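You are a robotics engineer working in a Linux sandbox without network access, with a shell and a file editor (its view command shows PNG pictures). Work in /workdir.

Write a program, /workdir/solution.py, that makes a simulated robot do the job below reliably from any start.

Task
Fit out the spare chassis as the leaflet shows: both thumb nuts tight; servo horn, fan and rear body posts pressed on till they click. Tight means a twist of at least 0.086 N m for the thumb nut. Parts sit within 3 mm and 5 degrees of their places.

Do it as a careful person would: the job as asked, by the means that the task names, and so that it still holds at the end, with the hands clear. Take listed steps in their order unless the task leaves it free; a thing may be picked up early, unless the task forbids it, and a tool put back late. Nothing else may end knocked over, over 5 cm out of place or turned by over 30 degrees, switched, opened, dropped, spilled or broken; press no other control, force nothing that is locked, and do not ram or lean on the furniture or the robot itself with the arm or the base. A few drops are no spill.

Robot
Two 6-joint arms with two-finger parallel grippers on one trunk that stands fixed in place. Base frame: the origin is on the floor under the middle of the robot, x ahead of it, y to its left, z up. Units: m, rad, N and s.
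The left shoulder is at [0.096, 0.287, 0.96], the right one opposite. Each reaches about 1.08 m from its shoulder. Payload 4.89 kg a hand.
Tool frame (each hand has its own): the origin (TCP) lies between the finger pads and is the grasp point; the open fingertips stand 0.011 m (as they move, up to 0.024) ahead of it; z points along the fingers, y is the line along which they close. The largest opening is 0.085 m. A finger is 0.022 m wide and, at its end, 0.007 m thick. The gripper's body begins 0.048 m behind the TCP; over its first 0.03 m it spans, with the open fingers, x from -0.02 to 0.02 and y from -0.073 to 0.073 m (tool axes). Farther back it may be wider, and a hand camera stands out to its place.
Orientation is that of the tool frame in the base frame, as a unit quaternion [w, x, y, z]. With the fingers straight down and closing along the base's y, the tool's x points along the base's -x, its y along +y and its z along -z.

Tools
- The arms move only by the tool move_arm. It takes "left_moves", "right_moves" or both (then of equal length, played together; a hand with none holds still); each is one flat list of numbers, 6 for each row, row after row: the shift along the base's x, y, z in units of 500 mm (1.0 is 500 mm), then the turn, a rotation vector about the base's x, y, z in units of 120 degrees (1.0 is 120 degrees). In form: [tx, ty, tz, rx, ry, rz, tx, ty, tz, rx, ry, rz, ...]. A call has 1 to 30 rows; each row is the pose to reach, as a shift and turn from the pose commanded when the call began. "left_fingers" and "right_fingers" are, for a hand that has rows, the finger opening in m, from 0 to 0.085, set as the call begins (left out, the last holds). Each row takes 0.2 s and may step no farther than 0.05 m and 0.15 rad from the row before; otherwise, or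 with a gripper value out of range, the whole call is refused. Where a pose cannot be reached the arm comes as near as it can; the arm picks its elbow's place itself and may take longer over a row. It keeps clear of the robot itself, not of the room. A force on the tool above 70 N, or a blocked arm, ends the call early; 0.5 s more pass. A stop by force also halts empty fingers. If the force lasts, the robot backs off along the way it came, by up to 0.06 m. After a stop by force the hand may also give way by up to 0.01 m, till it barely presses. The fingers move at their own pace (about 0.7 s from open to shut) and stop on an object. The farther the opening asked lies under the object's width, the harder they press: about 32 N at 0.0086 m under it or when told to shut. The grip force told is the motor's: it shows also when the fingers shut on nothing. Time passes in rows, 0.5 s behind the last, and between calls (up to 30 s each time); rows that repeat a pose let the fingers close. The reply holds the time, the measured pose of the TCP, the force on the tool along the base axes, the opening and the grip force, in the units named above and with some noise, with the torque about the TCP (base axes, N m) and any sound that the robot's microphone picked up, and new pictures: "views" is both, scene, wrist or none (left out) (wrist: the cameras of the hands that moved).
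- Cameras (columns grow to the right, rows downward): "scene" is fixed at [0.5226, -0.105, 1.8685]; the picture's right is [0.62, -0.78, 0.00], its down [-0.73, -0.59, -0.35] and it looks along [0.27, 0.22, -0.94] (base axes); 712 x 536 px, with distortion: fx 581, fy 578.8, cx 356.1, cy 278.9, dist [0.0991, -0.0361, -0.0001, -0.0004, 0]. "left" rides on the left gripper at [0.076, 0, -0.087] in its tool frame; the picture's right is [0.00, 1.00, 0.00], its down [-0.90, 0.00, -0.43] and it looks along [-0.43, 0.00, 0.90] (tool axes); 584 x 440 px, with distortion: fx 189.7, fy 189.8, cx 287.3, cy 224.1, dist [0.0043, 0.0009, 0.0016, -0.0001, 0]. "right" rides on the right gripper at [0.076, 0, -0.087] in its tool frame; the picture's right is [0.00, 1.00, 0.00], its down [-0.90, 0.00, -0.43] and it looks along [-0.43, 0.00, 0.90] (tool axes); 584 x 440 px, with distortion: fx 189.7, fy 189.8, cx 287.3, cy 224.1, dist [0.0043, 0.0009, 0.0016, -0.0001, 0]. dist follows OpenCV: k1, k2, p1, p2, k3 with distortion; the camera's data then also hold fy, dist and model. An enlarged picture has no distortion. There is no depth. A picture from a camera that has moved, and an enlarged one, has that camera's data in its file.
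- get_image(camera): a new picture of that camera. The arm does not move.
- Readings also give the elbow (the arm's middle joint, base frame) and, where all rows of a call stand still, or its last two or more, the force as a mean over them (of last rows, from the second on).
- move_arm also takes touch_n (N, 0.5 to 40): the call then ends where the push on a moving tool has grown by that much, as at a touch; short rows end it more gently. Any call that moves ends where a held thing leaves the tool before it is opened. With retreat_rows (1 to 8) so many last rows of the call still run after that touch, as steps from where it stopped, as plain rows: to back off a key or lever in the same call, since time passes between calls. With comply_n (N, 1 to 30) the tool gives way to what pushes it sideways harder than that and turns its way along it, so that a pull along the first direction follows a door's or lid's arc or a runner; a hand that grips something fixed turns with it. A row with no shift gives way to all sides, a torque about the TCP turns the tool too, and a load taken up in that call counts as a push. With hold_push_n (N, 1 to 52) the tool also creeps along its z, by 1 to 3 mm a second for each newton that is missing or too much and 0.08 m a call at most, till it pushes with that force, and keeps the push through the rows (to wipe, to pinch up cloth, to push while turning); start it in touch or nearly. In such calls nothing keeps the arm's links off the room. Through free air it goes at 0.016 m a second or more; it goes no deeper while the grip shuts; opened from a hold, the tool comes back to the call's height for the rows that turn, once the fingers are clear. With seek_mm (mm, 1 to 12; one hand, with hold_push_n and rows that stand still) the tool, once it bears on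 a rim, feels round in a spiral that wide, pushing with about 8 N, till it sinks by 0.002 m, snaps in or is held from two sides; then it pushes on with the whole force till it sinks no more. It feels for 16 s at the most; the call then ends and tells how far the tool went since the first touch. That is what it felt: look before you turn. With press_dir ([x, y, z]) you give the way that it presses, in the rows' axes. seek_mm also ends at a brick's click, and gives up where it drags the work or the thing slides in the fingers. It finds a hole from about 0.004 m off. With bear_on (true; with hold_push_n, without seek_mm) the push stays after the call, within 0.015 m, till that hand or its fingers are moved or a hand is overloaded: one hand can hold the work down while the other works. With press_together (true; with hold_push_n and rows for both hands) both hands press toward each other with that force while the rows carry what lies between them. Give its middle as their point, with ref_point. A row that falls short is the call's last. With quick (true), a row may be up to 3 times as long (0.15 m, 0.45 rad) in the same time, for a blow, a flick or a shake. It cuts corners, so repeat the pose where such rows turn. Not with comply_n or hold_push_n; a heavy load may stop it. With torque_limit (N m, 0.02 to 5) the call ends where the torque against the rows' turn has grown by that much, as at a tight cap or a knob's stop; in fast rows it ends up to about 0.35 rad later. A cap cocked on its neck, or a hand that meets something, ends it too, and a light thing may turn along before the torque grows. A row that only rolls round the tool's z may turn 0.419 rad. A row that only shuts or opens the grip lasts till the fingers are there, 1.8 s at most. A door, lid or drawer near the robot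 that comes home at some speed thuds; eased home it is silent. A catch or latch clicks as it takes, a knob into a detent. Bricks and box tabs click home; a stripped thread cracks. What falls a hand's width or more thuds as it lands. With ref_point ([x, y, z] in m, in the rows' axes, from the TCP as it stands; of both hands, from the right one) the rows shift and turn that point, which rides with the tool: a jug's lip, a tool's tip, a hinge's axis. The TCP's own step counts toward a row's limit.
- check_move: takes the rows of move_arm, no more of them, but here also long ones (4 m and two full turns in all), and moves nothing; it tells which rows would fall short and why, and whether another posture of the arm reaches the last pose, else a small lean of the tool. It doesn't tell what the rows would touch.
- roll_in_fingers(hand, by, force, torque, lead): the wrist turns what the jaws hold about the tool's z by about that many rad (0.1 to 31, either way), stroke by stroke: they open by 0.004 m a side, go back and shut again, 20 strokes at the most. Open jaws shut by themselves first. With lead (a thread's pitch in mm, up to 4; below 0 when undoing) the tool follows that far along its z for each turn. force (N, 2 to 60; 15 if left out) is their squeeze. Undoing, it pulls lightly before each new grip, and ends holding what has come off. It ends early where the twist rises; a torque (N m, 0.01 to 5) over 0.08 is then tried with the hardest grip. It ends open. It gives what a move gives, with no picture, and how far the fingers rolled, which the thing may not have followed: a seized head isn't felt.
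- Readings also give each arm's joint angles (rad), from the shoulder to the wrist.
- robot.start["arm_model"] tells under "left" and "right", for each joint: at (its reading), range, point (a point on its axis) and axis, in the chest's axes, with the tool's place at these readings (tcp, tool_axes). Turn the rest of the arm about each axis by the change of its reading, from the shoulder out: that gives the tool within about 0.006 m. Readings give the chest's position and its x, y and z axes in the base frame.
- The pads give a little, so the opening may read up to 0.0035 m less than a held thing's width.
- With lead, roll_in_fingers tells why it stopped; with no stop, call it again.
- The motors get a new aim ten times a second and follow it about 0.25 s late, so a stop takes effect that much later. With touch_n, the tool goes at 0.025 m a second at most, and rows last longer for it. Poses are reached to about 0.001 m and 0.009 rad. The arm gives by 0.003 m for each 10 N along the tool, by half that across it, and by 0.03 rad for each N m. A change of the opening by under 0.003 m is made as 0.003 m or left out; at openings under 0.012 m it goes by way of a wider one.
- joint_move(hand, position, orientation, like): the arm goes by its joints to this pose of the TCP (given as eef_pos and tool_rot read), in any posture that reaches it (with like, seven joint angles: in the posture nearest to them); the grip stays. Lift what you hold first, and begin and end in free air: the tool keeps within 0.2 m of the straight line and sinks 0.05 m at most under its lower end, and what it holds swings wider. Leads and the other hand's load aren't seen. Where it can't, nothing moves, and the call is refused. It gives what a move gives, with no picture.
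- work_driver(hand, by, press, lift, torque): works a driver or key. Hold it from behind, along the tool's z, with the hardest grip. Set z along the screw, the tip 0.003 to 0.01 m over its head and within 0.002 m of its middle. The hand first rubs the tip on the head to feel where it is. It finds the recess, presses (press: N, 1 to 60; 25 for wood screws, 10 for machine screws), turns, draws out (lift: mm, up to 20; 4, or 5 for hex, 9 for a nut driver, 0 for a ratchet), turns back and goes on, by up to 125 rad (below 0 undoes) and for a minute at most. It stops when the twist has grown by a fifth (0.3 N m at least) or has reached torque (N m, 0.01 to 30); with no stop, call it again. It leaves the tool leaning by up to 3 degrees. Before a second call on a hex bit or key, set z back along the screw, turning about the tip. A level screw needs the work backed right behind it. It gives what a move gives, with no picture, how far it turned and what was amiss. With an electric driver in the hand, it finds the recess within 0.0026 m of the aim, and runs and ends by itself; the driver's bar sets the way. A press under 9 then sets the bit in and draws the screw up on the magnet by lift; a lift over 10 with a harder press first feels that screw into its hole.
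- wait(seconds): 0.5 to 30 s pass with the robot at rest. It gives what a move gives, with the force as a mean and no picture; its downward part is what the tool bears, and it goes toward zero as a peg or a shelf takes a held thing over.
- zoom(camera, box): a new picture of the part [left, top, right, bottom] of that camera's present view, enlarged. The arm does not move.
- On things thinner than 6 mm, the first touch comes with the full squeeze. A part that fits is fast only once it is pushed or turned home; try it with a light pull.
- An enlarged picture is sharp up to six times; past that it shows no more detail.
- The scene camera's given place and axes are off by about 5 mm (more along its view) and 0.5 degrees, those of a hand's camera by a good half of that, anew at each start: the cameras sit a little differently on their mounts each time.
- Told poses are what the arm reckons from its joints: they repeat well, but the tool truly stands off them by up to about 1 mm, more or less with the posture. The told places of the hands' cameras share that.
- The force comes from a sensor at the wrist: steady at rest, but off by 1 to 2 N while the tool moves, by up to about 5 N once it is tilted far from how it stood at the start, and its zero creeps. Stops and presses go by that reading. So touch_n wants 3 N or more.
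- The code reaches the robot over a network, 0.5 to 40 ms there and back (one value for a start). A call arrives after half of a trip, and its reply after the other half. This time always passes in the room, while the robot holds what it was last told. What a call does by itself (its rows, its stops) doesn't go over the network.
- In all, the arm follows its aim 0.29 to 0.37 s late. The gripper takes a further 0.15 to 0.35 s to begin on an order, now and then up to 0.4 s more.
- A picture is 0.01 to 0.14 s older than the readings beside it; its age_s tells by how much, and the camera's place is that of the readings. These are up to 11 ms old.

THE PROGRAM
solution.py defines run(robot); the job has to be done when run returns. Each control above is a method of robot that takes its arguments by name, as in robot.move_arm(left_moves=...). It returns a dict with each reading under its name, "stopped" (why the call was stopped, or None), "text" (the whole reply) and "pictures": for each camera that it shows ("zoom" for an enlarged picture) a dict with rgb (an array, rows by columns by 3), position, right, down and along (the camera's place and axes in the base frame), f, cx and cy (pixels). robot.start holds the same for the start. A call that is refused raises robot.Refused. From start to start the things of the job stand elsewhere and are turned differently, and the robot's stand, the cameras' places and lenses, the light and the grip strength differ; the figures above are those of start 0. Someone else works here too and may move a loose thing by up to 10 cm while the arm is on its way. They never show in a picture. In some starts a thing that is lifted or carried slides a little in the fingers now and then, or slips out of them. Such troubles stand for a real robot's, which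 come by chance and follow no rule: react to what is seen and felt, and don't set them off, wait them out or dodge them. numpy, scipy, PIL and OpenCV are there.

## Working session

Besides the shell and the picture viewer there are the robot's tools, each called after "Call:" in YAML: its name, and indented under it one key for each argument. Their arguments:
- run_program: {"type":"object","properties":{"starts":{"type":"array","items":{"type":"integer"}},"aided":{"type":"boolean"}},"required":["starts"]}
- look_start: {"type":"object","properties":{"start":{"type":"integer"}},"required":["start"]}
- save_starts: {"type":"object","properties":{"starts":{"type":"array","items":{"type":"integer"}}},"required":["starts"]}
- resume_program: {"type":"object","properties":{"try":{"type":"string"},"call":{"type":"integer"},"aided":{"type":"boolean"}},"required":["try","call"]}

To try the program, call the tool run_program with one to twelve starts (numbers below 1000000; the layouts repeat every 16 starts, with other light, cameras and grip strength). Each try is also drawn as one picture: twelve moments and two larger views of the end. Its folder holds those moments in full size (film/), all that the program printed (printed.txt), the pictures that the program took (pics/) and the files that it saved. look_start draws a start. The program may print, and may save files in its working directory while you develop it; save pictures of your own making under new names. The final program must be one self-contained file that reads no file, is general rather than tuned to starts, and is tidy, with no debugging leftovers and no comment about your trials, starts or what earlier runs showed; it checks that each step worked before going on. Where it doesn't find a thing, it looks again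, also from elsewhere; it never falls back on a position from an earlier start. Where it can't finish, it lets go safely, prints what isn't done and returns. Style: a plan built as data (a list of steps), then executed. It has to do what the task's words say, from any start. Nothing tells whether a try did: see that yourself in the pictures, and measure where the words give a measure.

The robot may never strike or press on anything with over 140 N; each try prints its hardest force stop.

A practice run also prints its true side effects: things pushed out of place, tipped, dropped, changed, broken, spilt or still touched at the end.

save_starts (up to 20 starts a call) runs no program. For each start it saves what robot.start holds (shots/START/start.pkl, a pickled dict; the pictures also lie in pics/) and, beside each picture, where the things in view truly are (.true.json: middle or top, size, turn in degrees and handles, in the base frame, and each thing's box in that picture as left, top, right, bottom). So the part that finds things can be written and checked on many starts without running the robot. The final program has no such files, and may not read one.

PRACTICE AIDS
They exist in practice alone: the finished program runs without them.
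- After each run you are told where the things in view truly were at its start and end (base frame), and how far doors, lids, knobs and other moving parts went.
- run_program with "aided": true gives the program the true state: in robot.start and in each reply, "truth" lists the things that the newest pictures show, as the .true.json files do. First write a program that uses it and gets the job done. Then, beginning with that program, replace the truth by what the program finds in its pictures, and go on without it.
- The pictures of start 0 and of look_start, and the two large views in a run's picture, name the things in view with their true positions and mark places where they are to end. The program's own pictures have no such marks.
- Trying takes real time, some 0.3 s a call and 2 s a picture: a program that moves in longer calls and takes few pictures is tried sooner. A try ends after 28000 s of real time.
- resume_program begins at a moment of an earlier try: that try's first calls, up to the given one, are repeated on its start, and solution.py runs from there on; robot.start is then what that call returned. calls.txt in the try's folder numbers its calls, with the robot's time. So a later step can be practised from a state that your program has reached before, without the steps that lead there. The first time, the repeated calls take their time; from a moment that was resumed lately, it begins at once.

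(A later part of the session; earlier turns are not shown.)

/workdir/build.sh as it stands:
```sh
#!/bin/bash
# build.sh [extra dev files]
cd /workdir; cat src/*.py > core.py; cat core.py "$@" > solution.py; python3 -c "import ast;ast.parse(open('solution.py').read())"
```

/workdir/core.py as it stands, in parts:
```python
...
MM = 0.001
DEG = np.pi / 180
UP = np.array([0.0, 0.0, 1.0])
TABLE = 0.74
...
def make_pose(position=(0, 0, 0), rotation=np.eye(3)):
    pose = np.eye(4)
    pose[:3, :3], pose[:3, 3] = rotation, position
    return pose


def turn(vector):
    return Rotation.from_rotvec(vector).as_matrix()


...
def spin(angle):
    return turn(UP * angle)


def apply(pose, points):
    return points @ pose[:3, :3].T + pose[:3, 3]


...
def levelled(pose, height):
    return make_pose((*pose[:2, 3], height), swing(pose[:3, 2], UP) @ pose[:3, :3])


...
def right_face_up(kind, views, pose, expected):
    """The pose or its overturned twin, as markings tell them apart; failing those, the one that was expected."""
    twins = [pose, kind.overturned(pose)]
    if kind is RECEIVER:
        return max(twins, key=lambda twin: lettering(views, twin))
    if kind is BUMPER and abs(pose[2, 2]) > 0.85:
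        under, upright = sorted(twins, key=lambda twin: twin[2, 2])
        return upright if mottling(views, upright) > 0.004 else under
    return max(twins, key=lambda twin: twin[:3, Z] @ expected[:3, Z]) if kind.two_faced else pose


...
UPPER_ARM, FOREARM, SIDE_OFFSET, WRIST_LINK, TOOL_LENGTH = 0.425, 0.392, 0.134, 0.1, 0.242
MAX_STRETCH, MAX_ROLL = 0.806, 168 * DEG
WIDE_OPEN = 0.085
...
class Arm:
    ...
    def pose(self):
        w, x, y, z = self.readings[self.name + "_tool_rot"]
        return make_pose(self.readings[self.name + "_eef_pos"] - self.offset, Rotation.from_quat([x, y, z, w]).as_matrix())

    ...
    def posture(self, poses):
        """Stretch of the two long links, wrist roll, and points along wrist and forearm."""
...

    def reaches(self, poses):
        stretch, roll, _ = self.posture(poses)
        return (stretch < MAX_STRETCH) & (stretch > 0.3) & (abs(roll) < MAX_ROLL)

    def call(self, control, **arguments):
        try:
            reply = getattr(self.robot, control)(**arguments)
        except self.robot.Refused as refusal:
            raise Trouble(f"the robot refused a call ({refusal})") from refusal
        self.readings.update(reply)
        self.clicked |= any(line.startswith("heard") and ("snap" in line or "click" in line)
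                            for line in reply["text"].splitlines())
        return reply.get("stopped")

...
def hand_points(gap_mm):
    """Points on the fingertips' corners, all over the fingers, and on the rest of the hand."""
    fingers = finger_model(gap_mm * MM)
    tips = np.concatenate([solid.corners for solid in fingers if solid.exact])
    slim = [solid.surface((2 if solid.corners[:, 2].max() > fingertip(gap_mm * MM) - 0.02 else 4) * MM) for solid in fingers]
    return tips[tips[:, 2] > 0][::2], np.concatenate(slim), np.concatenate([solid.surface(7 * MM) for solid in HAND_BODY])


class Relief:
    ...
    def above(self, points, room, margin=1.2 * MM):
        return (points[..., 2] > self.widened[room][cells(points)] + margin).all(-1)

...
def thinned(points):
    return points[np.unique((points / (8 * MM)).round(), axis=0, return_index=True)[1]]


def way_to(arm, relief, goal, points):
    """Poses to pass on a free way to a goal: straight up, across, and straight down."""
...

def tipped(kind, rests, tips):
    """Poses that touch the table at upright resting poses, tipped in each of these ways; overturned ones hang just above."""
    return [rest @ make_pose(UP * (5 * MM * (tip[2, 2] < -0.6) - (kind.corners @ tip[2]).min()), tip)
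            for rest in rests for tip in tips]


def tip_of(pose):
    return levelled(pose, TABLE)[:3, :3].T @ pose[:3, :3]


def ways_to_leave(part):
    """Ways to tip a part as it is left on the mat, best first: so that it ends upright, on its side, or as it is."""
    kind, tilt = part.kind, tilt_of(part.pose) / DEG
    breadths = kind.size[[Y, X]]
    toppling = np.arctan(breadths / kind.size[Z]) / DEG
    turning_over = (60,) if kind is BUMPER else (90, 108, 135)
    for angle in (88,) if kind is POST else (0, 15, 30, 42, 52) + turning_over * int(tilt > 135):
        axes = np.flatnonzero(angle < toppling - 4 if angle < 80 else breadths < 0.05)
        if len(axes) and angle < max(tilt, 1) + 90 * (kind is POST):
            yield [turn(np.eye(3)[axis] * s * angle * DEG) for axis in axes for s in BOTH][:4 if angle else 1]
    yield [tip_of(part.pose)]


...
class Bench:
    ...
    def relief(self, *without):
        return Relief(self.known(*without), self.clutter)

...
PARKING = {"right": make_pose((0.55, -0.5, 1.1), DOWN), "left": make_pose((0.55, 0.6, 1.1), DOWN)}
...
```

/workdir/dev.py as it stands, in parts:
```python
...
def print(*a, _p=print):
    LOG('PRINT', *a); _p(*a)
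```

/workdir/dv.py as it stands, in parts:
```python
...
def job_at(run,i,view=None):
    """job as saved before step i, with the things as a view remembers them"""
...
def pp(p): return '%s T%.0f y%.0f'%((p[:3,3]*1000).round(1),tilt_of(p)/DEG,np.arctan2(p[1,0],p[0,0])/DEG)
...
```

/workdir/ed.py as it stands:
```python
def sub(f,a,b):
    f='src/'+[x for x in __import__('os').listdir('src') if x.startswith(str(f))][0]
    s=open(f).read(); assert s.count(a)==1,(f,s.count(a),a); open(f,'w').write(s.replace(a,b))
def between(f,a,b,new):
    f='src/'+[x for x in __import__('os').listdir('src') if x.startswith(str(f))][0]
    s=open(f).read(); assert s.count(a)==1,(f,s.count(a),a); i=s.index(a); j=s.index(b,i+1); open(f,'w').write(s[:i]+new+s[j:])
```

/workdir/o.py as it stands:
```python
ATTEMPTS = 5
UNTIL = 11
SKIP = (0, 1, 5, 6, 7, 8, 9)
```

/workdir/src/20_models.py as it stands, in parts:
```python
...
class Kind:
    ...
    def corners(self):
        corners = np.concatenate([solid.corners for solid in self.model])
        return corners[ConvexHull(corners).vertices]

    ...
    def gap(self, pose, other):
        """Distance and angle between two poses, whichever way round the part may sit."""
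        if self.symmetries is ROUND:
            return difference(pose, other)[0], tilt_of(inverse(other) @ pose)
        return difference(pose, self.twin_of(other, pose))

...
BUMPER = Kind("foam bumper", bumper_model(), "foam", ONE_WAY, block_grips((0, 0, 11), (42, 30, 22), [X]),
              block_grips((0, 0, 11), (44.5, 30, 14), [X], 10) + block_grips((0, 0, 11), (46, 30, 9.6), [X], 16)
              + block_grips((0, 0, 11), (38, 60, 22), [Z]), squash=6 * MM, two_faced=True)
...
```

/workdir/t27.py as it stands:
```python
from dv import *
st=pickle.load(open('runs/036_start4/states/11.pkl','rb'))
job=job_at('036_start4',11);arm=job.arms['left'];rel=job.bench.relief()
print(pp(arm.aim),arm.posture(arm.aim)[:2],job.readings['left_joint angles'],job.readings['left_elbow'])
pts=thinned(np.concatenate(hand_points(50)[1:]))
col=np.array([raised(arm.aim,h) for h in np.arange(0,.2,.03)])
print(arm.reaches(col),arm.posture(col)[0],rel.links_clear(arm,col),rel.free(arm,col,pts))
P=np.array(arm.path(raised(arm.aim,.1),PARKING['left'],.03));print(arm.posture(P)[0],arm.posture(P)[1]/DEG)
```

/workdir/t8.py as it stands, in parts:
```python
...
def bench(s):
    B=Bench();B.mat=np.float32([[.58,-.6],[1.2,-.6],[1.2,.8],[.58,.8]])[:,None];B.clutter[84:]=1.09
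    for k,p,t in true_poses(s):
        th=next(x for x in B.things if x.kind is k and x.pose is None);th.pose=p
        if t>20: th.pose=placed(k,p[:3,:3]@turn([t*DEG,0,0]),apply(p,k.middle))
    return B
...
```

```bash
cd /workdir && export OMP_NUM_THREADS=1 && python t27.py; cat dv.py; grep -n "class Kind" -A48 src/20_models.py; grep -n "def levelled" -A8 src/10_geo.py
```

```text
[604.7 409.6 884.2] T120 y180 (np.float64(0.2580011916057689), np.float64(0.1969251625180783)) [-0.377, 0.599, 0.0, 2.505, 4.124, 1.255, -0.197] [0.2851, 0.5011, 1.3112]
[False False False False False False False] [0.258 0.255 0.256 0.26  0.267 0.277 0.291] [ True  True  True  True  True  True  True] [False False False False False False False]
[0.275 0.298 0.329 0.364 0.402 0.441 0.481 0.519 0.556] [15.272 19.256 22.985 26.287 29.074 31.322 33.044 34.271 35.038]
from core import *
import pickle,json,glob,sys
from PIL import Image
from mont import mont
np.set_printoptions(precision=3,suppress=True,linewidth=200)
def loadv(run):
    out=[]
    for d in pickle.load(open(run+'/log.pkl','rb')):
        v=View.__new__(View);v.__dict__.update(d);v.mat_rgb=d.get("mat_rgb",mat_colour(v.rgb,MAT_RGB/2));out.append(v)
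    return out
def gam(im,g=.7): return (255*(im/255.)**g).astype(np.uint8)
def truth(s): return json.load(open(f'shots/{s%16}/pics/000_scene.true.json'))['things']
def draw(v,items,scale=1.5,crop=False):
    im=cv2.resize(gam(v.rgb),None,fx=scale,fy=scale,interpolation=cv2.INTER_CUBIC);Q=[]
    for model,pose in items:
        p,t=v.outline(model,pose,[],max(.0008,3*v.depth(pose[:3,3])/v.focal/scale));q=(v.project(apply(pose,p))+.5)*scale-.5;Q.append(q)
        for u in q: cv2.circle(im,tuple((u*16).astype(int)),12,(255,0,255),-1,cv2.LINE_AA,4)
    if crop and len(Q[0]):
        lo=np.maximum(Q[0].min(0)-30,0).astype(int);hi=(Q[0].max(0)+30).astype(int);im=im[lo[1]:hi[1],lo[0]:hi[0]]
    return Image.fromarray(im)
KINDS={'spare chassis':CHASSIS,'saddle pack':PACK,'battery strap':STRAP,'steering servo':SERVO,'radio receiver':RECEIVER,'speed control':CONTROL,'foam bumper':BUMPER,'bumper plate':PLATE,'thumb nut':NUT,'body post':POST,'servo horn':HORN,'cooling fan':FAN}
def true_poses(s,T=None):
    out=[];T=T or truth(s);ys=[t for t in truth(s) if 'post' in t['name']][0]['centre'][1]
    out+=[(WIDE_STAND,make_pose((.82,ys+.0195,.74)),0),(NARROW_STAND,make_pose((.8,ys+.53,.74)),0)]
    for t in T:
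        k=KINDS[t['name']];R=spin(t['yaw']*DEG);c=np.array(t['centre'])-R@k.middle
        if abs(c[2]-.74)<.0012 or k is CHASSIS: c[2]=.74
        out.append((k,make_pose(c,R),t['tilt']))
    return out
def err(k,p,q):
    a=min(difference(p,q@make_pose(rotation=S))[1] for S in k.symmetries)
    return np.linalg.norm(apply(p,k.middle)-apply(q,k.middle))*1000,a/DEG
BY={k.name:k for k in (CHASSIS,WIDE_STAND,NARROW_STAND,SERVO,HORN,CONTROL,RECEIVER,FAN,PACK,STRAP,NUT,BUMPER,PLATE,POST)}
def V(run,i):
    d=pickle.load(open(f'runs/{run}/views/{i:03d}.pkl','rb'));v=View.__new__(View);v.__dict__.update(d);v.rgb=cv2.imdecode(d['rgb'],1);return v
def nxt(run,i,name):
    """poses of things as the following view remembers them"""
    try: w=V(run,i+1)
    except Exception: w=V(run,i)
    return [(BY[n].model,p) for n,p,h,s in w.things if name in n and p is not None]
def job_at(run,i,view=None):
    """job as saved before step i, with the things as a view remembers them"""
    import core
    st=pickle.load(open(f'runs/{run}/states/{i}.pkl','rb'))
    job=Job(type('R',(),dict(start=dict(st['readings'],pictures={n:d['lens'] for n,d in st['arms'].items()}))))
    for n,d in st['arms'].items(): job.arms[n].__dict__.update(d)
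    job.bench.mat,job.bench.clutter=st['mat'],st['clutter']
    for t,d in zip(job.bench.things,st['things']):
        t.__dict__.update(d);t.step=next((s for s in PLAN if s.name==d['step']),None)
    if view is not None:
        for t,(n,p,h,s) in zip(job.bench.things,V(run,view).things):
            t.pose=p;t.step=next((x for x in PLAN if x.name==s),None)
    return job
def pp(p): return '%s T%.0f y%.0f'%((p[:3,3]*1000).round(1),tilt_of(p)/DEG,np.arctan2(p[1,0],p[0,0])/DEG)
def show(r): return r and '%s c%.1f lean %.0f/%.0f w%.0f/%.0f/%.0f -> %s'%(r.arm.name,r.cost,lean_of(r.source@r.grasp)/DEG,lean_of(r.target@r.grasp)/DEG,r.width/MM,r.opening/MM,r.release/MM,pp(r.target))
152:class Kind:
153-    """What a thing looks like and how it may be held.
154-
155-    key is its most telling colour. Each grip is the axis that the fingers close along, the block
156-    (middle, size, in mm) that they then bear on, and its rotation vector in degrees. Makeshift grips
157-    only serve to fetch a part nearer or to turn it over. squash is how far a soft part is squeezed,
158-    and friction the push that the grip passes on without sliding. A two-faced part has the same
159-    outline from above and below, but belongs only one way up.
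160-    """
161-    name: str
162-    model: list
163-    key: str
164-    symmetries: list
165-    grips: list = field(default_factory=list)
166-    makeshift_grips: list = field(default_factory=list)
167-    squash: float = 0.0
168-    friction: float = 22.0
169-    two_faced: bool = False
170-
171-    @cached_property
172-    def corners(self):
173-        corners = np.concatenate([solid.corners for solid in self.model])
174-        return corners[ConvexHull(corners).vertices]
175-
176-    @cached_property
177-    def size(self):
178-        return np.ptp(self.corners, axis=0)
179-
180-    @cached_property
181-    def middle(self):
182-        return self.corners.min(0) + self.size / 2
183-
184-    @property
185-    def radius(self):
186-        return np.linalg.norm(self.size) / 2
187-
188-    def twin_of(self, pose, near):
189-        """Of the poses in which the part sits just the same, the one turned most like another."""
190-        return max((pose @ make_pose(rotation=symmetry) for symmetry in self.symmetries),
191-                   key=lambda twin: np.sum(twin[:3, :3] * near[:3, :3]))
192-
193-    def gap(self, pose, other):
194-        """Distance and angle between two poses, whichever way round the part may sit."""
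195-        if self.symmetries is ROUND:
196-            return difference(pose, other)[0], tilt_of(inverse(other) @ pose)
197-        return difference(pose, self.twin_of(other, pose))
198-
199-    def overturned(self, pose, thickness=None):
200-        """The pose upside down, with the lowest so much of the part in the same place."""
76:def levelled(pose, height):
77-    return make_pose((*pose[:2, 3], height), swing(pose[:3, 2], UP) @ pose[:3, :3])
78-
79-
80-def difference(first, second):
81-    """Distance and angle between two poses."""
82-    return (np.linalg.norm(first[:3, 3] - second[:3, 3]),
83-            np.linalg.norm(turn_vector(first[:3, :3] @ second[:3, :3].T)))
84-
```

```bash
cd /workdir && export OMP_NUM_THREADS=1 && cp -r src old/src_7 && python - <<'E'
from ed import *
sub(40,"MAX_STRETCH, MAX_ROLL = 0.806, 168 * DEG","MIN_STRETCH, MAX_STRETCH, MAX_ROLL = 0.3, 0.806, 168 * DEG")
between(40,"    def reaches(self, poses):","    def call(self",'''    def reaches(self, poses):
        """Which poses lie in the arm's range; that always takes in the place where it stands."""
        (stretch, roll, _), (own_stretch, own_roll, _) = self.posture(poses), self.posture(self.aim)
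        return ((stretch > min(MIN_STRETCH, own_stretch - 0.03)) & (stretch < max(MAX_STRETCH, own_stretch + MM))
                & (abs(roll) < max(MAX_ROLL, abs(own_roll) + 2 * DEG)))

''')
between(60,"def tipped(kind, rests, tips):","def ways_to_leave",'''def tipped(kind, rests, tips):
    """Poses that touch the table at upright resting poses, tipped in each of these ways; overturned ones hang just above."""
    poses = []
    for tip in tips:
        lowest = kind.corners[(kind.corners @ tip[2]).argmin()]
        pivot = lowest * [1, 1, 0] if tip[2, 2] > 0.2 else tip @ lowest * [1, 1, 0] + UP * 5 * MM * (tip[2, 2] < -0.6)
        poses += [rest @ make_pose(pivot - tip @ lowest, tip) for rest in rests]
    return poses


def tip_of(pose):
    """The rotation of a pose, less its turn about the vertical."""
    facing_up = pose @ make_pose(rotation=turn([np.pi * (pose[2, 2] < -0.7), 0, 0]))
    return levelled(facing_up, TABLE)[:3, :3].T @ pose[:3, :3]


''')
sub(35,"return max(twins, key=lambda twin: twin[:3, Z] @ expected[:3, Z]) if kind.two_faced else pose",
       "return min(twins, key=lambda twin: kind.gap(twin, expected)[1]) if kind.two_faced else pose")
E
sed -n 199,241p src/20_models.py; ./build.sh; python - <<'E'
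from dv import *
job=job_at('036_start4',11);arm=job.arms['left'];rel=job.bench.relief()
pts=thinned(np.concatenate(hand_points(50)[1:]))
print([pp(p) for p in way_to(arm,rel,PARKING['left'],pts)])
for t in (turn([0,0,0]),turn([60*DEG,0,0]),turn([0,30*DEG,0]),turn([np.pi,0,0]),turn([0,90*DEG,0])):
    p=tipped(BUMPER,[make_pose((.8,0,TABLE),spin(.3))],[t])[0];c=apply(p,BUMPER.corners);print(pp(p),c.min(0),c.max(0))
for a in (0,1,2,3):
    print(tip_of(make_pose((0,0,0),spin(a)@turn([0.01,np.pi-.02,0]))).round(2).ravel())
E
```

```text
    def overturned(self, pose, thickness=None):
        """The pose upside down, with the lowest so much of the part in the same place."""
        return pose @ make_pose(UP * (thickness or self.size[Z]), turn([np.pi, 0, 0]))


X, Y, Z = range(3)
ONE_WAY, TWO_WAY, FOUR_WAY, ROUND = map(turns_about_z, (1, 2, 4, 24))


def block_grips(middle, size, axes=(X, Y), slant=0, skew=0):
    """Grips on a block, which may be slanted about y, or skewed about z, by so much either way."""
    return [(axis, tuple(spin(skew * s * DEG) @ middle), size, (0, slant * s, skew * s))
            for axis in axes for s in BOTH[:2 if slant or skew else 1]]


CHASSIS = Kind("chassis", chassis_model(), "carbon", ONE_WAY)
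WIDE_STAND = Kind("wide stand", stand_model(
    rect(199, 74, 3), [rect(8, 28, 0.5, 50 * s, 19.5) for s in BOTH],
    [(diameter, x, -19.5, top) for x in (-66, -22) for diameter, top in ((10.2, 14.5), (3, 19))]
    + [(13.3, x, -19.5, 17) for x in (22, 66)]), "black", ONE_WAY)
NARROW_STAND = Kind("narrow stand", stand_model(
    rect(159, 54, 3), [rect(6, 34, 0.5, x) for x in (14, 46)], [(11.2, -46.5, 0, 16)]), "black", ONE_WAY)
SERVO = Kind("steering servo", servo_model(), "black", ONE_WAY,
             block_grips((0, 0, 17), (38, 20, 33), [Y]) + block_grips((0, 0, 26), (53.8, 16, 3), [X]))
HORN = Kind("servo horn", horn_model(), "purple", ONE_WAY, block_grips((0, 3.5, 5.5), (15, 3, 10), [X], skew=15),
            block_grips((0, 0, 6), (12, 12, 12), [Z]), friction=10)
CONTROL = Kind("speed control", control_model(), "steel", TWO_WAY, block_grips((0, 0, 9), (38, 36, 18)))
RECEIVER = Kind("receiver", receiver_model(), "green", TWO_WAY, block_grips((0, 0, 8.5), (34, 26, 17)))
FAN = Kind("fan", fan_model(), "yellow", FOUR_WAY, block_grips((0, 0, 5.85), (29.5, 29.5, 11.7), [Y]), two_faced=True)
PACK = Kind("battery pack", pack_model(), "orange", TWO_WAY,
            block_grips((0, 0, 11.6), (60, 45, 23.2), [Y]) + block_grips((0, 0, 11.6), (69, 42, 5), [X]))
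STRAP = Kind("battery strap", ribbed_model("blue", rect(180, 18, 5.5), 2.4, 80, 5, 81), "blue", TWO_WAY,
             block_grips((0, 0, 7.2), (78, 12, 9.6), [Y]),
             block_grips((0, 0, 6), (78, 12, 12), [Z]) + block_grips((0, 0, 1.2), (170, 18, 2.4), [Y]))
NUT = Kind("thumb nut", nut_model(), "gold", ROUND, block_grips((0, 0, 5.5), (3, 16, 10), [Y]), two_faced=True)
BUMPER = Kind("foam bumper", bumper_model(), "foam", ONE_WAY, block_grips((0, 0, 11), (42, 30, 22), [X]),
              block_grips((0, 0, 11), (44.5, 30, 14), [X], 10) + block_grips((0, 0, 11), (46, 30, 9.6), [X], 16)
              + block_grips((0, 0, 11), (38, 60, 22), [Z]), squash=6 * MM, two_faced=True)
PLATE = Kind("bumper plate", ribbed_model("red", rect(78, 22, 5.3), 2.5, 31.6, 7.5, 28), "red", TWO_WAY,
             block_grips((0, 0, 7.25), (31.6, 12, 9.5)),
             block_grips((0, 0, 6), (30, 12, 12), [Z]) + block_grips((0, 0, 1.25), (78, 22, 2.5)))
POST = Kind("body post", post_model(), "white", ROUND, block_grips((0, 0, 31), (3, 7.3, 42), [Y]))

['[604.7 409.6 884.2] T120 y180', '[604.7 409.6 884.2] T120 y180', '[ 550.  600. 1100.] T180 y180', '[ 550.  600. 1100.] T180 y180', '[ 550.  600. 1100.] T180 y180']
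[800.   0. 740.] T0 y17 [ 0.773 -0.071  0.74 ] [0.841 0.076 0.762]
[810.7 -34.7 803.7] T60 y17 [ 0.789 -0.088  0.74 ] [0.847 0.006 0.878]
[802.6   0.8 750.1] T30 y17 [ 0.777 -0.07   0.74 ] [0.851 0.079 0.779]
[800.   0. 767.] T180 y17 [ 0.773 -0.071  0.745] [0.841 0.076 0.767]
[800.   0. 761.] T90 y17 [ 0.778 -0.07   0.74 ] [0.843 0.077 0.782]
[ 1.    0.   -0.02 -0.   -1.   -0.   -0.02  0.   -1.  ]
[ 1.    0.   -0.02 -0.   -1.   -0.   -0.02  0.   -1.  ]
[ 1.    0.   -0.02 -0.   -1.   -0.   -0.02  0.   -1.  ]
[ 1.    0.   -0.02 -0.   -1.   -0.   -0.02  0.   -1.  ]
```

```bash
cd /workdir && printf 'ATTEMPTS = 5\nUNTIL = 11\nSKIP = (0, 1, 2, 3, 4, 5, 6, 7, 8, 9)\n' > o.py; sed -i 's/^FLIPS = .*/FLIPS = [BUMPER]/' flip.py; ./build.sh dev.py o.py flip.py; grep -n "SKIP\|UNTIL" dev.py
```

```text
120:RESUME, UNTIL, SKIP = None, 99, ()
129:            if (RESUME[1] if RESUME else 0) <= i < UNTIL and i not in SKIP and len(failed) < 2:
133:        _save(job, min(UNTIL, 14))
```

Call:
run_program:
  starts: [1,4,3,9]
  aided: true

```text
start 1: the program ran to its end; ended at 384 s after 194 calls; force stops 0; side effects: none; picture: runs/037_start1/film.png
truly, at the start (base frame, m): spare chassis middle [0.736, 0.267, 0.776], turned 104.0 degrees; saddle pack middle [0.949, 0.092, 0.751], turned 32.0 degrees; saddle pack middle [0.797, -0.157, 0.751], turned -15.0 degrees; battery strap middle [0.662, -0.054, 0.749], turned 44.0 degrees; steering servo middle [0.676, 0.579, 0.76], turned -140.0 degrees; radio receiver middle [0.958, 0.484, 0.748], turned -137.0 degrees; speed control middle [0.914, 0.327, 0.75], turned 127.0 degrees; foam bumper middle [0.856, 0.633, 0.751], turned -79.0 degrees; bumper plate middle [0.971, 0.541, 0.746], turned -172.0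 degrees; thumb nut middle [0.756, -0.001, 0.751], turned -88.0 degrees; body post middle [0.842, -0.02, 0.779], turned -90.0 degrees; thumb nut middle [0.806, -0.001, 0.751], turned -72.0 degrees; body post middle [0.886, -0.02, 0.779], turned -90.0 degrees; servo horn middle [0.745, 0.51, 0.761], turned -90.0 degrees; cooling fan middle [0.969, 0.219, 0.746], turned -171.0 degrees
truly, at the end (base frame, m): spare chassis middle [0.736, 0.267, 0.776], turned 104.0 degrees; saddle pack middle [0.949, 0.092, 0.751], turned 32.0 degrees; saddle pack middle [0.797, -0.157, 0.751], turned -15.0 degrees; battery strap middle [0.662, -0.054, 0.749], turned 44.0 degrees; steering servo middle [0.676, 0.579, 0.76], turned -140.0 degrees; radio receiver middle [0.958, 0.484, 0.748], turned -137.0 degrees; speed control middle [0.914, 0.327, 0.75], turned 127.0 degrees; foam bumper middle [0.774, 0.109, 0.754], turned 104.0 degrees; bumper plate middle [0.971, 0.541, 0.746], turned -172.0 degrees; thumb nut middle [0.756, -0.001, 0.751], turned -88.0 degrees; body post middle [0.842, -0.02, 0.779], turned -90.0 degrees; thumb nut middle [0.806, -0.001, 0.751], turned -72.0 degrees; body post middle [0.886, -0.02, 0.779], turned -90.0 degrees; servo horn middle [0.745, 0.51, 0.761], turned -90.0 degrees; cooling fan middle [0.969, 0.219, 0.746], turned -171.0 degrees
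**servo 367,-62,-3 y116 T0; **horn 294,-104,-26 y166 T0; **control -33,-232,-3 y23 T0; **receiver 156,-313,-3 y-61 T0; **fan -151,-259,-21 y-5 T0; **pack -201,-118,-4 y-72 T0; **pack -274,-118,-4 y-72 T0; **strap -310,196,-23 y-60 T3; **nut -212,43,-23 y0 T0; **nut -362,92,-23 y-0 T0; **plate 367,-294,-25 y-6 T0; **post -478,-60,-27 y0 T0; **post -478,-6,-27 y0 T0
failed [] real 565 cpu 117 robot 384 calls 193

start 4: the program ran to its end; ended at 372 s after 197 calls; force stops 0; side effects: none; picture: runs/037_start4/film.png
truly, at the start (base frame, m): spare chassis middle [0.748, 0.054, 0.776], turned -96.0 degrees; saddle pack middle [0.627, -0.276, 0.751], turned -91.0 degrees; saddle pack middle [0.892, -0.293, 0.751], turned -136.0 degrees; battery strap middle [0.773, -0.361, 0.746], turned 87.0 degrees; steering servo middle [0.667, 0.344, 0.76], turned -14.0 degrees; radio receiver middle [0.946, 0.221, 0.748], turned 91.0 degrees; speed control middle [0.979, 0.344, 0.75], turned -45.0 degrees; foam bumper middle [0.941, 0.464, 0.751], turned -165.0 degrees; bumper plate middle [0.801, 0.357, 0.75], turned 82.0 degrees; thumb nut middle [0.765, -0.205, 0.751], turned -101.0 degrees; body post middle [0.842, -0.22, 0.779], turned -90.0 degrees; thumb nut middle [0.811, -0.206, 0.751], turned -98.0 degrees; body post middle [0.886, -0.22, 0.779], turned -90.0 degrees; servo horn middle [0.745, 0.31, 0.761], turned -90.0 degrees; cooling fan middle [0.967, 0.093, 0.746], turned -3.0 degrees
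truly, at the end (base frame, m): spare chassis middle [0.748, 0.054, 0.776], turned -96.0 degrees; saddle pack middle [0.627, -0.276, 0.751], turned -91.0 degrees; saddle pack middle [0.892, -0.293, 0.751], turned -136.0 degrees; battery strap middle [0.773, -0.361, 0.746], turned 87.0 degrees; steering servo middle [0.667, 0.344, 0.76], turned -14.0 degrees; radio receiver middle [0.946, 0.221, 0.748], turned 91.0 degrees; speed control middle [0.979, 0.344, 0.75], turned -45.0 degrees; foam bumper middle [0.765, 0.216, 0.754], turned -96.0 degrees; bumper plate middle [0.801, 0.357, 0.75], turned 82.0 degrees; thumb nut middle [0.765, -0.205, 0.751], turned -101.0 degrees; body post middle [0.842, -0.22, 0.779], turned -90.0 degrees; thumb nut middle [0.811, -0.206, 0.751], turned -98.0 degrees; body post middle [0.886, -0.22, 0.779], turned -90.0 degrees; servo horn middle [0.745, 0.31, 0.761], turned -90.0 degrees; cooling fan middle [0.967, 0.093, 0.746], turned -3.0 degrees
**servo -230,-156,-3 y82 T0; **horn -194,-66,-26 y6 T0; **control -361,154,-3 y51 T0; **receiver -188,134,-3 y7 T0; **fan -110,169,-21 y3 T0; **pack 361,-39,-4 y5 T0; **pack 289,-39,-4 y5 T0; **strap 394,115,-26 y3 T0; **nut 321,90,-23 y0 T0; **nut 159,90,-23 y0 T0; **plate -149,21,-21 y88 T6; **post 88,95,-27 y0 T0; **post 88,149,-27 y0 T0
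failed [] real 545 cpu 117 robot 372 calls 196

start 3: the program ran to its end; ended at 473 s after 250 calls; force stops 0; side effects: none; picture: runs/037_start3/film.png
truly, at the start (base frame, m): spare chassis middle [0.824, 0.277, 0.776], turned -91.0 degrees; saddle pack middle [0.658, -0.106, 0.751], turned 100.0 degrees; saddle pack middle [0.643, 0.031, 0.751], turned 168.0 degrees; battery strap middle [0.909, 0.055, 0.746], turned -179.0 degrees; steering servo middle [0.634, 0.523, 0.76], turned -124.0 degrees; radio receiver middle [0.966, 0.361, 0.748], turned 7.0 degrees; speed control middle [0.659, 0.158, 0.75], turned -149.0 degrees; foam bumper middle [1.014, 0.527, 0.751], turned -174.0 degrees; bumper plate middle [0.794, 0.682, 0.746], turned 132.0 degrees; thumb nut middle [0.754, -0.02, 0.76], turned -90.0 degrees; body post middle [0.842, -0.02, 0.779], turned -90.0 degrees; thumb nut middle [0.839, 0.011, 0.751], turned -87.0 degrees; body post middle [0.886, -0.02, 0.779], turned -90.0 degrees; servo horn middle [0.745, 0.51, 0.761], turned -90.0 degrees; cooling fan middle [0.984, -0.035, 0.746], turned 136.0 degrees
truly, at the end (base frame, m): spare chassis middle [0.824, 0.277, 0.776], turned -91.0 degrees; saddle pack middle [0.658, -0.106, 0.751], turned 100.0 degrees; saddle pack middle [0.643, 0.031, 0.751], turned 168.0 degrees; battery strap middle [0.909, 0.055, 0.746], turned -179.0 degrees; steering servo middle [0.634, 0.523, 0.76], turned -124.0 degrees; radio receiver middle [0.966, 0.361, 0.748], turned 7.0 degrees; speed control middle [0.659, 0.158, 0.75], turned -149.0 degrees; foam bumper middle [0.826, 0.44, 0.754], turned -91.0 degrees; bumper plate middle [0.794, 0.682, 0.746], turned 132.0 degrees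; thumb nut middle [0.754, -0.02, 0.76], turned -90.0 degrees; body post middle [0.842, -0.02, 0.779], turned -90.0 degrees; thumb nut middle [0.839, 0.011, 0.751], turned -87.0 degrees; body post middle [0.886, -0.02, 0.779], turned -90.0 degrees; servo horn middle [0.745, 0.51, 0.761], turned -90.0 degrees; cooling fan middle [0.984, -0.035, 0.746], turned 136.0 degrees
flipping the left arm did not arrive (stopped in row 1 (left hand): the held thing left the tool; the commanded pose is now the measured one)
**servo -193,-239,-3 y-33 T0; **horn -171,-119,-26 y1 T0; **control 74,-208,-3 y-58 T0; **receiver -87,96,-3 y-82 T0; **fan 261,120,-21 y-43 T0; **pack 269,-130,-4 y79 T0; **pack 197,-130,-4 y79 T0; **strap 204,135,-26 y-88 T0; **nut 331,66,-23 y0 T0; **nut 169,66,-23 y-0 T0; **plate -246,-37,-25 y-47 T0; **post 122,-4,-27 y0 T0; **post 122,50,-27 y0 T0
failed [] real 680 cpu 142 robot 472 calls 249

start 9: the program ran to its end; ended at 375 s after 216 calls; force stops 0; side effects: none; picture: runs/037_start9/film.png
truly, at the start (base frame, m): spare chassis middle [0.811, 0.178, 0.776], turned -92.0 degrees; saddle pack middle [0.82, -0.293, 0.751], turned -58.0 degrees; saddle pack middle [1.046, -0.15, 0.751], turned -47.0 degrees; battery strap middle [0.791, -0.04, 0.748], turned 167.0 degrees; steering servo middle [0.675, 0.503, 0.76], turned 62.0 degrees; radio receiver middle [0.968, 0.159, 0.748], turned -95.0 degrees; speed control middle [0.954, 0.261, 0.75], turned 154.0 degrees; foam bumper middle [0.971, 0.496, 0.751], turned -95.0 degrees; bumper plate middle [0.951, 0.368, 0.746], turned -108.0 degrees; thumb nut middle [0.754, -0.12, 0.76], turned -90.0 degrees; body post middle [0.842, -0.12, 0.779], turned -90.0 degrees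; thumb nut middle [0.798, -0.12, 0.76], turned -90.0 degrees; body post middle [0.886, -0.12, 0.779], turned -90.0 degrees; servo horn middle [0.745, 0.41, 0.761], turned -90.0 degrees; cooling fan middle [0.961, 0.027, 0.746], turned 134.0 degrees
truly, at the end (base frame, m): spare chassis middle [0.811, 0.178, 0.776], turned -92.0 degrees; saddle pack middle [0.82, -0.293, 0.751], turned -58.0 degrees; saddle pack middle [1.046, -0.15, 0.751], turned -47.0 degrees; battery strap middle [0.791, -0.04, 0.748], turned 167.0 degrees; steering servo middle [0.675, 0.503, 0.76], turned 62.0 degrees; radio receiver middle [0.968, 0.159, 0.748], turned -95.0 degrees; speed control middle [0.954, 0.261, 0.75], turned 154.0 degrees; foam bumper middle [0.816, 0.341, 0.754], turned -91.0 degrees; bumper plate middle [0.951, 0.368, 0.746], turned -108.0 degrees; thumb nut middle [0.754, -0.12, 0.76], turned -90.0 degrees; body post middle [0.842, -0.12, 0.779], turned -90.0 degrees; thumb nut middle [0.798, -0.12, 0.76], turned -90.0 degrees; body post middle [0.886, -0.12, 0.779], turned -90.0 degrees; servo horn middle [0.745, 0.41, 0.761], turned -90.0 degrees; cooling fan middle [0.961, 0.027, 0.746], turned 134.0 degrees
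**servo -270,-192,-3 y154 T0; **horn -169,-110,-26 y2 T0; **control -136,95,-3 y66 T0; **receiver 13,113,-3 y-3 T0; **fan 97,110,-21 y-44 T0; **pack 340,293,-4 y45 T0; **pack 267,293,-4 y45 T0; **strap 203,34,-24 y79 T108; **nut 365,-0,-14 y-0 T0; **nut 203,-0,-14 y-0 T0; **plate -37,133,-25 y74 T0; **post 123,14,-27 y0 T0; **post 123,68,-27 y0 T0
failed [] real 553 cpu 102 robot 375 calls 215
```

```bash
cd /workdir && for s in 1 4 3 9; do echo "== $s"; grep -h "face\|FLIPPED\|route\|At the\|flipping\|mottling" runs/037_start$s/log.txt | cut -c1-170 | head -40; done
```

```text
== 1
  face body post [841.8 -20.1 757.2] T0.0 y4.4 true tilt [0, 0]
  face battery pack [ 797.5 -157.3  739.9] T0.0 y164.8 true tilt [0, 0]
  face fan [968.5 218.5 740.8] T0.0 y9.1 true tilt [0]
  face thumb nut [756.5  -1.5 746.5] T0.0 y5.7 true tilt [0, 0]
  mottling 8.4
  face foam bumper [855.8 633.1 762.1] T180.0 y-78.5 true tilt [0]
> choose_route  foam bumper foam bumper
= route   foam bumper foam bumper -> left c1.0 lean 0/0 w42/54/50 False [17s]
= choose_route  foam bumper foam bumper -> left c1.0 lean 0/0 w42/54/50 False [17s]
  mottling 8.7
  face foam bumper [ 700.8 -190.1  761.9] T180.0 y-134.9 true tilt [0]
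> choose_route  foam bumper foam bumper
= route   foam bumper foam bumper -> right c2.8 lean 60/60 w42/54/50 False 
= choose_route  foam bumper foam bumper -> right c2.8 lean 60/60 w42/54/50 False 
  face foam bumper [ 693.8 -168.9  761.6] T88.3 y-48.2 true tilt [90]
> choose_route  foam bumper foam bumper
= route   foam bumper foam bumper -> right c3.6 lean 16/40 w22/34/26 False [10s]
= choose_route  foam bumper foam bumper -> right c3.6 lean 16/40 w22/34/26 False [10s]
  mottling 2.1
  face foam bumper [ 677.6 -151.2  739.9] T0.0 y-30.3 true tilt [180]
FLIPPED foam bumper
  mottling 1.9
  face foam bumper [ 677.5 -151.2  762. ] T180.0 y-30.3 true tilt [180]
> choose_route  foam bumper foam bumper
= route   foam bumper foam bumper -> left c3.0 lean 60/60 w42/54/50 False 
= choose_route  foam bumper foam bumper -> left c3.0 lean 60/60 w42/54/50 False 
  mottling 8.4
  face foam bumper [ 652.9 -154.9  739.3] T0.0 y-51.9 true tilt [0]
> choose_route  foam bumper foam bumper
= route   foam bumper foam bumper -> left c3.0 lean 0/0 w42/54/46 True [5s]
= choose_route  foam bumper foam bumper -> left c3.0 lean 0/0 w42/54/46 True [5s]
== 4
  face body post [ 885.8 -219.7  756.3] T0.0 y4.8 true tilt [0, 0]
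  face body post [ 841.8 -219.8  756.7] T0.0 y10.5 true tilt [0, 0]
  face steering servo [667.4 343.6 740.1] T0.0 y-13.5 true tilt [0]
  face battery strap [ 773.2 -361.   739.2] T0.0 y87.2 true tilt [0]
  face fan [966.5  93.3 739.9] T0.0 y-2.8 true tilt [0]
  mottling 8.5
  face foam bumper [941.3 463.7 762.1] T180.0 y-164.6 true tilt [0]
> choose_route  foam bumper foam bumper
= route   foam bumper foam bumper -> left c2.8 lean 60/60 w42/54/50 False [15s]
= choose_route  foam bumper foam bumper -> left c2.8 lean 60/60 w42/54/50 False [15s]
  face foam bumper [661.7 415.6 761.5] T89.9 y24.7 true tilt [90]
> choose_route  foam bumper foam bumper
= route   foam bumper foam bumper -> left c3.4 lean 15/40 w22/34/26 False [5s]
= choose_route  foam bumper foam bumper -> left c3.4 lean 15/40 w22/34/26 False [5s]
  mottling 2.0
  face foam bumper [738.2 434.8 740.1] T0.0 y106.7 true tilt [180]
FLIPPED foam bumper
  mottling 2.1
  face foam bumper [738.1 434.5 762.1] T180.0 y106.7 true tilt [180]
> choose_route  foam bumper foam bumper
= route   foam bumper foam bumper -> left c0.8 lean 0/0 w42/54/50 False [4s]
= choose_route  foam bumper foam bumper -> left c0.8 lean 0/0 w42/54/50 False [4s]
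  mottling 1.8
  face foam bumper [680.  409.8 762.1] T180.0 y74.8 true tilt [180]
> choose_route  foam bumper foam bumper
= route   foam bumper foam bumper -> left c2.8 lean 60/60 w42/54/50 False 
= choose_route  foam bumper foam bumper -> left c2.8 lean 60/60 w42/54/50 False 
  mottling 8.8
  face foam bumper [674.1 445.6 740. ] T0.0 y84.6 true tilt [0]
> choose_route  foam bumper foam bumper
= route   foam bumper foam bumper -> left c3.2 lean 0/0 w42/54/46 True 
= choose_route  foam bumper foam bumper -> left c3.2 lean 0/0 w42/54/46 True 
== 3
  face body post [883.8 -20.4 755.5] T0.0 y7.0 true tilt [0, 0]
  face body post [840.  -20.3 755.2] T0.0 y10.7 true tilt [0, 0]
  face battery pack [641.4  31.3 738.5] T0.0 y168.3 true tilt [0, 0]
  face battery pack [ 658.1 -106.2  739.7] T0.0 y99.5 true tilt [0, 0]
  face servo horn [752.2 509.3 756. ] T0.0 y-89.8 true tilt [0]
  face fan [982.3 -36.5 737.8] T0.0 y45.8 true tilt [0]
  face thumb nut [752.  -20.2 752.8] T0.0 y28.2 true tilt [0, 0]
  mottling 8.4
  face foam bumper [1012.8  525.3  759.7] T180.0 y-174.4 true tilt [0]
> choose_route  foam bumper foam bumper
= route   foam bumper foam bumper -> left c6.4 lean 16/16 w46/58/54 False [15s]
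= choose_route  foam bumper foam bumper -> left c6.4 lean 16/16 w46/58/54 False [15s]
PRINT flipping the left arm did not arrive (stopped in row 1 (left hand): the held thing left the tool; the commanded pose is now the measured one)
  mottling 8.5
  face foam bumper [919.  550.2 760.4] T180.0 y-150.3 true tilt [0]
> choose_route  foam bumper foam bumper
= route   foam bumper foam bumper -> left c2.7 lean 60/60 w42/54/50 False 
= choose_route  foam bumper foam bumper -> left c2.7 lean 60/60 w42/54/50 False 
  mottling 2.0
  face foam bumper [654.1 383.  739.9] T0.0 y138.2 true tilt [180]
FLIPPED foam bumper
  mottling 2.1
  face foam bumper [654.7 382.9 760.9] T180.0 y138.3 true tilt [180]
> choose_route  foam bumper foam bumper
= route   foam bumper foam bumper -> left c2.6 lean 60/60 w42/54/50 False 
= choose_route  foam bumper foam bumper -> left c2.6 lean 60/60 w42/54/50 False 
  mottling 2.0
  face foam bumper [676.8 359.9 761.3] T178.2 y-22.1 true tilt [180]
> choose_route  foam bumper foam bumper
= route   foam bumper foam bumper -> left c2.8 lean 60/60 w42/54/50 False 
= choose_route  foam bumper foam bumper -> left c2.8 lean 60/60 w42/54/50 False 
  face foam bumper [653.7 376.  760.5] T90.1 y41.1 true tilt [90]
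> choose_route  foam bumper foam bumper
= route   foam bumper foam bumper -> left c3.2 lean 1/38 w22/34/26 False [4s]
= choose_route  foam bumper foam bumper -> left c3.2 lean 1/38 w22/34/26 False [4s]
  mottling 8.0
  face foam bumper [839.3 597.5 738.3] T2.1 y90.8 true tilt [0]
> choose_route  foam bumper foam bumper
= route   foam bumper foam bumper -> left c3.3 lean 2/0 w42/54/46 True 
= choose_route  foam bumper foam bumper -> left c3.3 lean 2/0 w42/54/46 True 
== 9
  face body post [ 842.4 -119.2  756. ] T0.0 y13.0 true tilt [0, 0]
  face body post [ 885.7 -119.4  757.4] T0.0 y-15.1 true tilt [0, 0]
  face fan [961.1  27.7 740. ] T0.0 y44.0 true tilt [0]
  face thumb nut [ 753.6 -119.6  755.2] T0.0 y-14.2 true tilt [0, 0]
  mottling 8.7
  face foam bumper [972.6 495.4 762.1] T180.0 y-94.8 true tilt [0]
> choose_route  foam bumper foam bumper
= route   foam bumper foam bumper -> left c1.0 lean 8/8 w42/54/50 False [11s]
= choose_route  foam bumper foam bumper -> left c1.0 lean 8/8 w42/54/50 False [11s]
  mottling 8.3
  face foam bumper [820.6 489.8 762.1] T180.0 y-90.0 true tilt [0]
> choose_route  foam bumper foam bumper
= route   foam bumper foam bumper -> left c0.7 lean 0/0 w42/54/50 False [3s]
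= choose_route  foam bumper foam bumper -> left c0.7 lean 0/0 w42/54/50 False [3s]
  mottling 8.8
  face foam bumper [820.2 530.8 762.1] T180.0 y-60.0 true tilt [0]
> choose_route  foam bumper foam bumper
= route   foam bumper foam bumper -> left c0.7 lean 0/0 w42/54/50 False 
= choose_route  foam bumper foam bumper -> left c0.7 lean 0/0 w42/54/50 False 
  mottling 8.4
  face foam bumper [859.4 489.9 762.1] T180.0 y-104.9 true tilt [0]
> choose_route  foam bumper foam bumper
= route   foam bumper foam bumper -> left c4.5 lean 60/60 w42/54/50 False 
= choose_route  foam bumper foam bumper -> left c4.5 lean 60/60 w42/54/50 False 
  mottling 3.9
  face foam bumper [827.  483.3 740.1] T0.0 y80.1 true tilt [180]
FLIPPED foam bumper
  mottling 2.0
  face foam bumper [826.7 483.2 762.1] T180.0 y80.2 true tilt [180]
> choose_route  foam bumper foam bumper
= route   foam bumper foam bumper -> left c4.2 lean 60/60 w42/54/50 False 
= choose_route  foam bumper foam bumper -> left c4.2 lean 60/60 w42/54/50 False 
  mottling 8.6
  face foam bumper [812.6 489.8 740.1] T0.0 y-93.7 true tilt [0]
> choose_route  foam bumper foam bumper
= route   foam bumper foam bumper -> left c2.9 lean 0/0 w42/54/46 True 
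= choose_route  foam bumper foam bumper -> left c2.9 lean 0/0 w42/54/46 True 
```

```bash
cd /workdir && ./build.sh && python -m pyflakes solution.py 2>/dev/null; python -c "import solution" && cp solution.py old/solution_038.py && cp -r src old/src_8 && wc -l solution.py
```

```text
2144 solution.py
```

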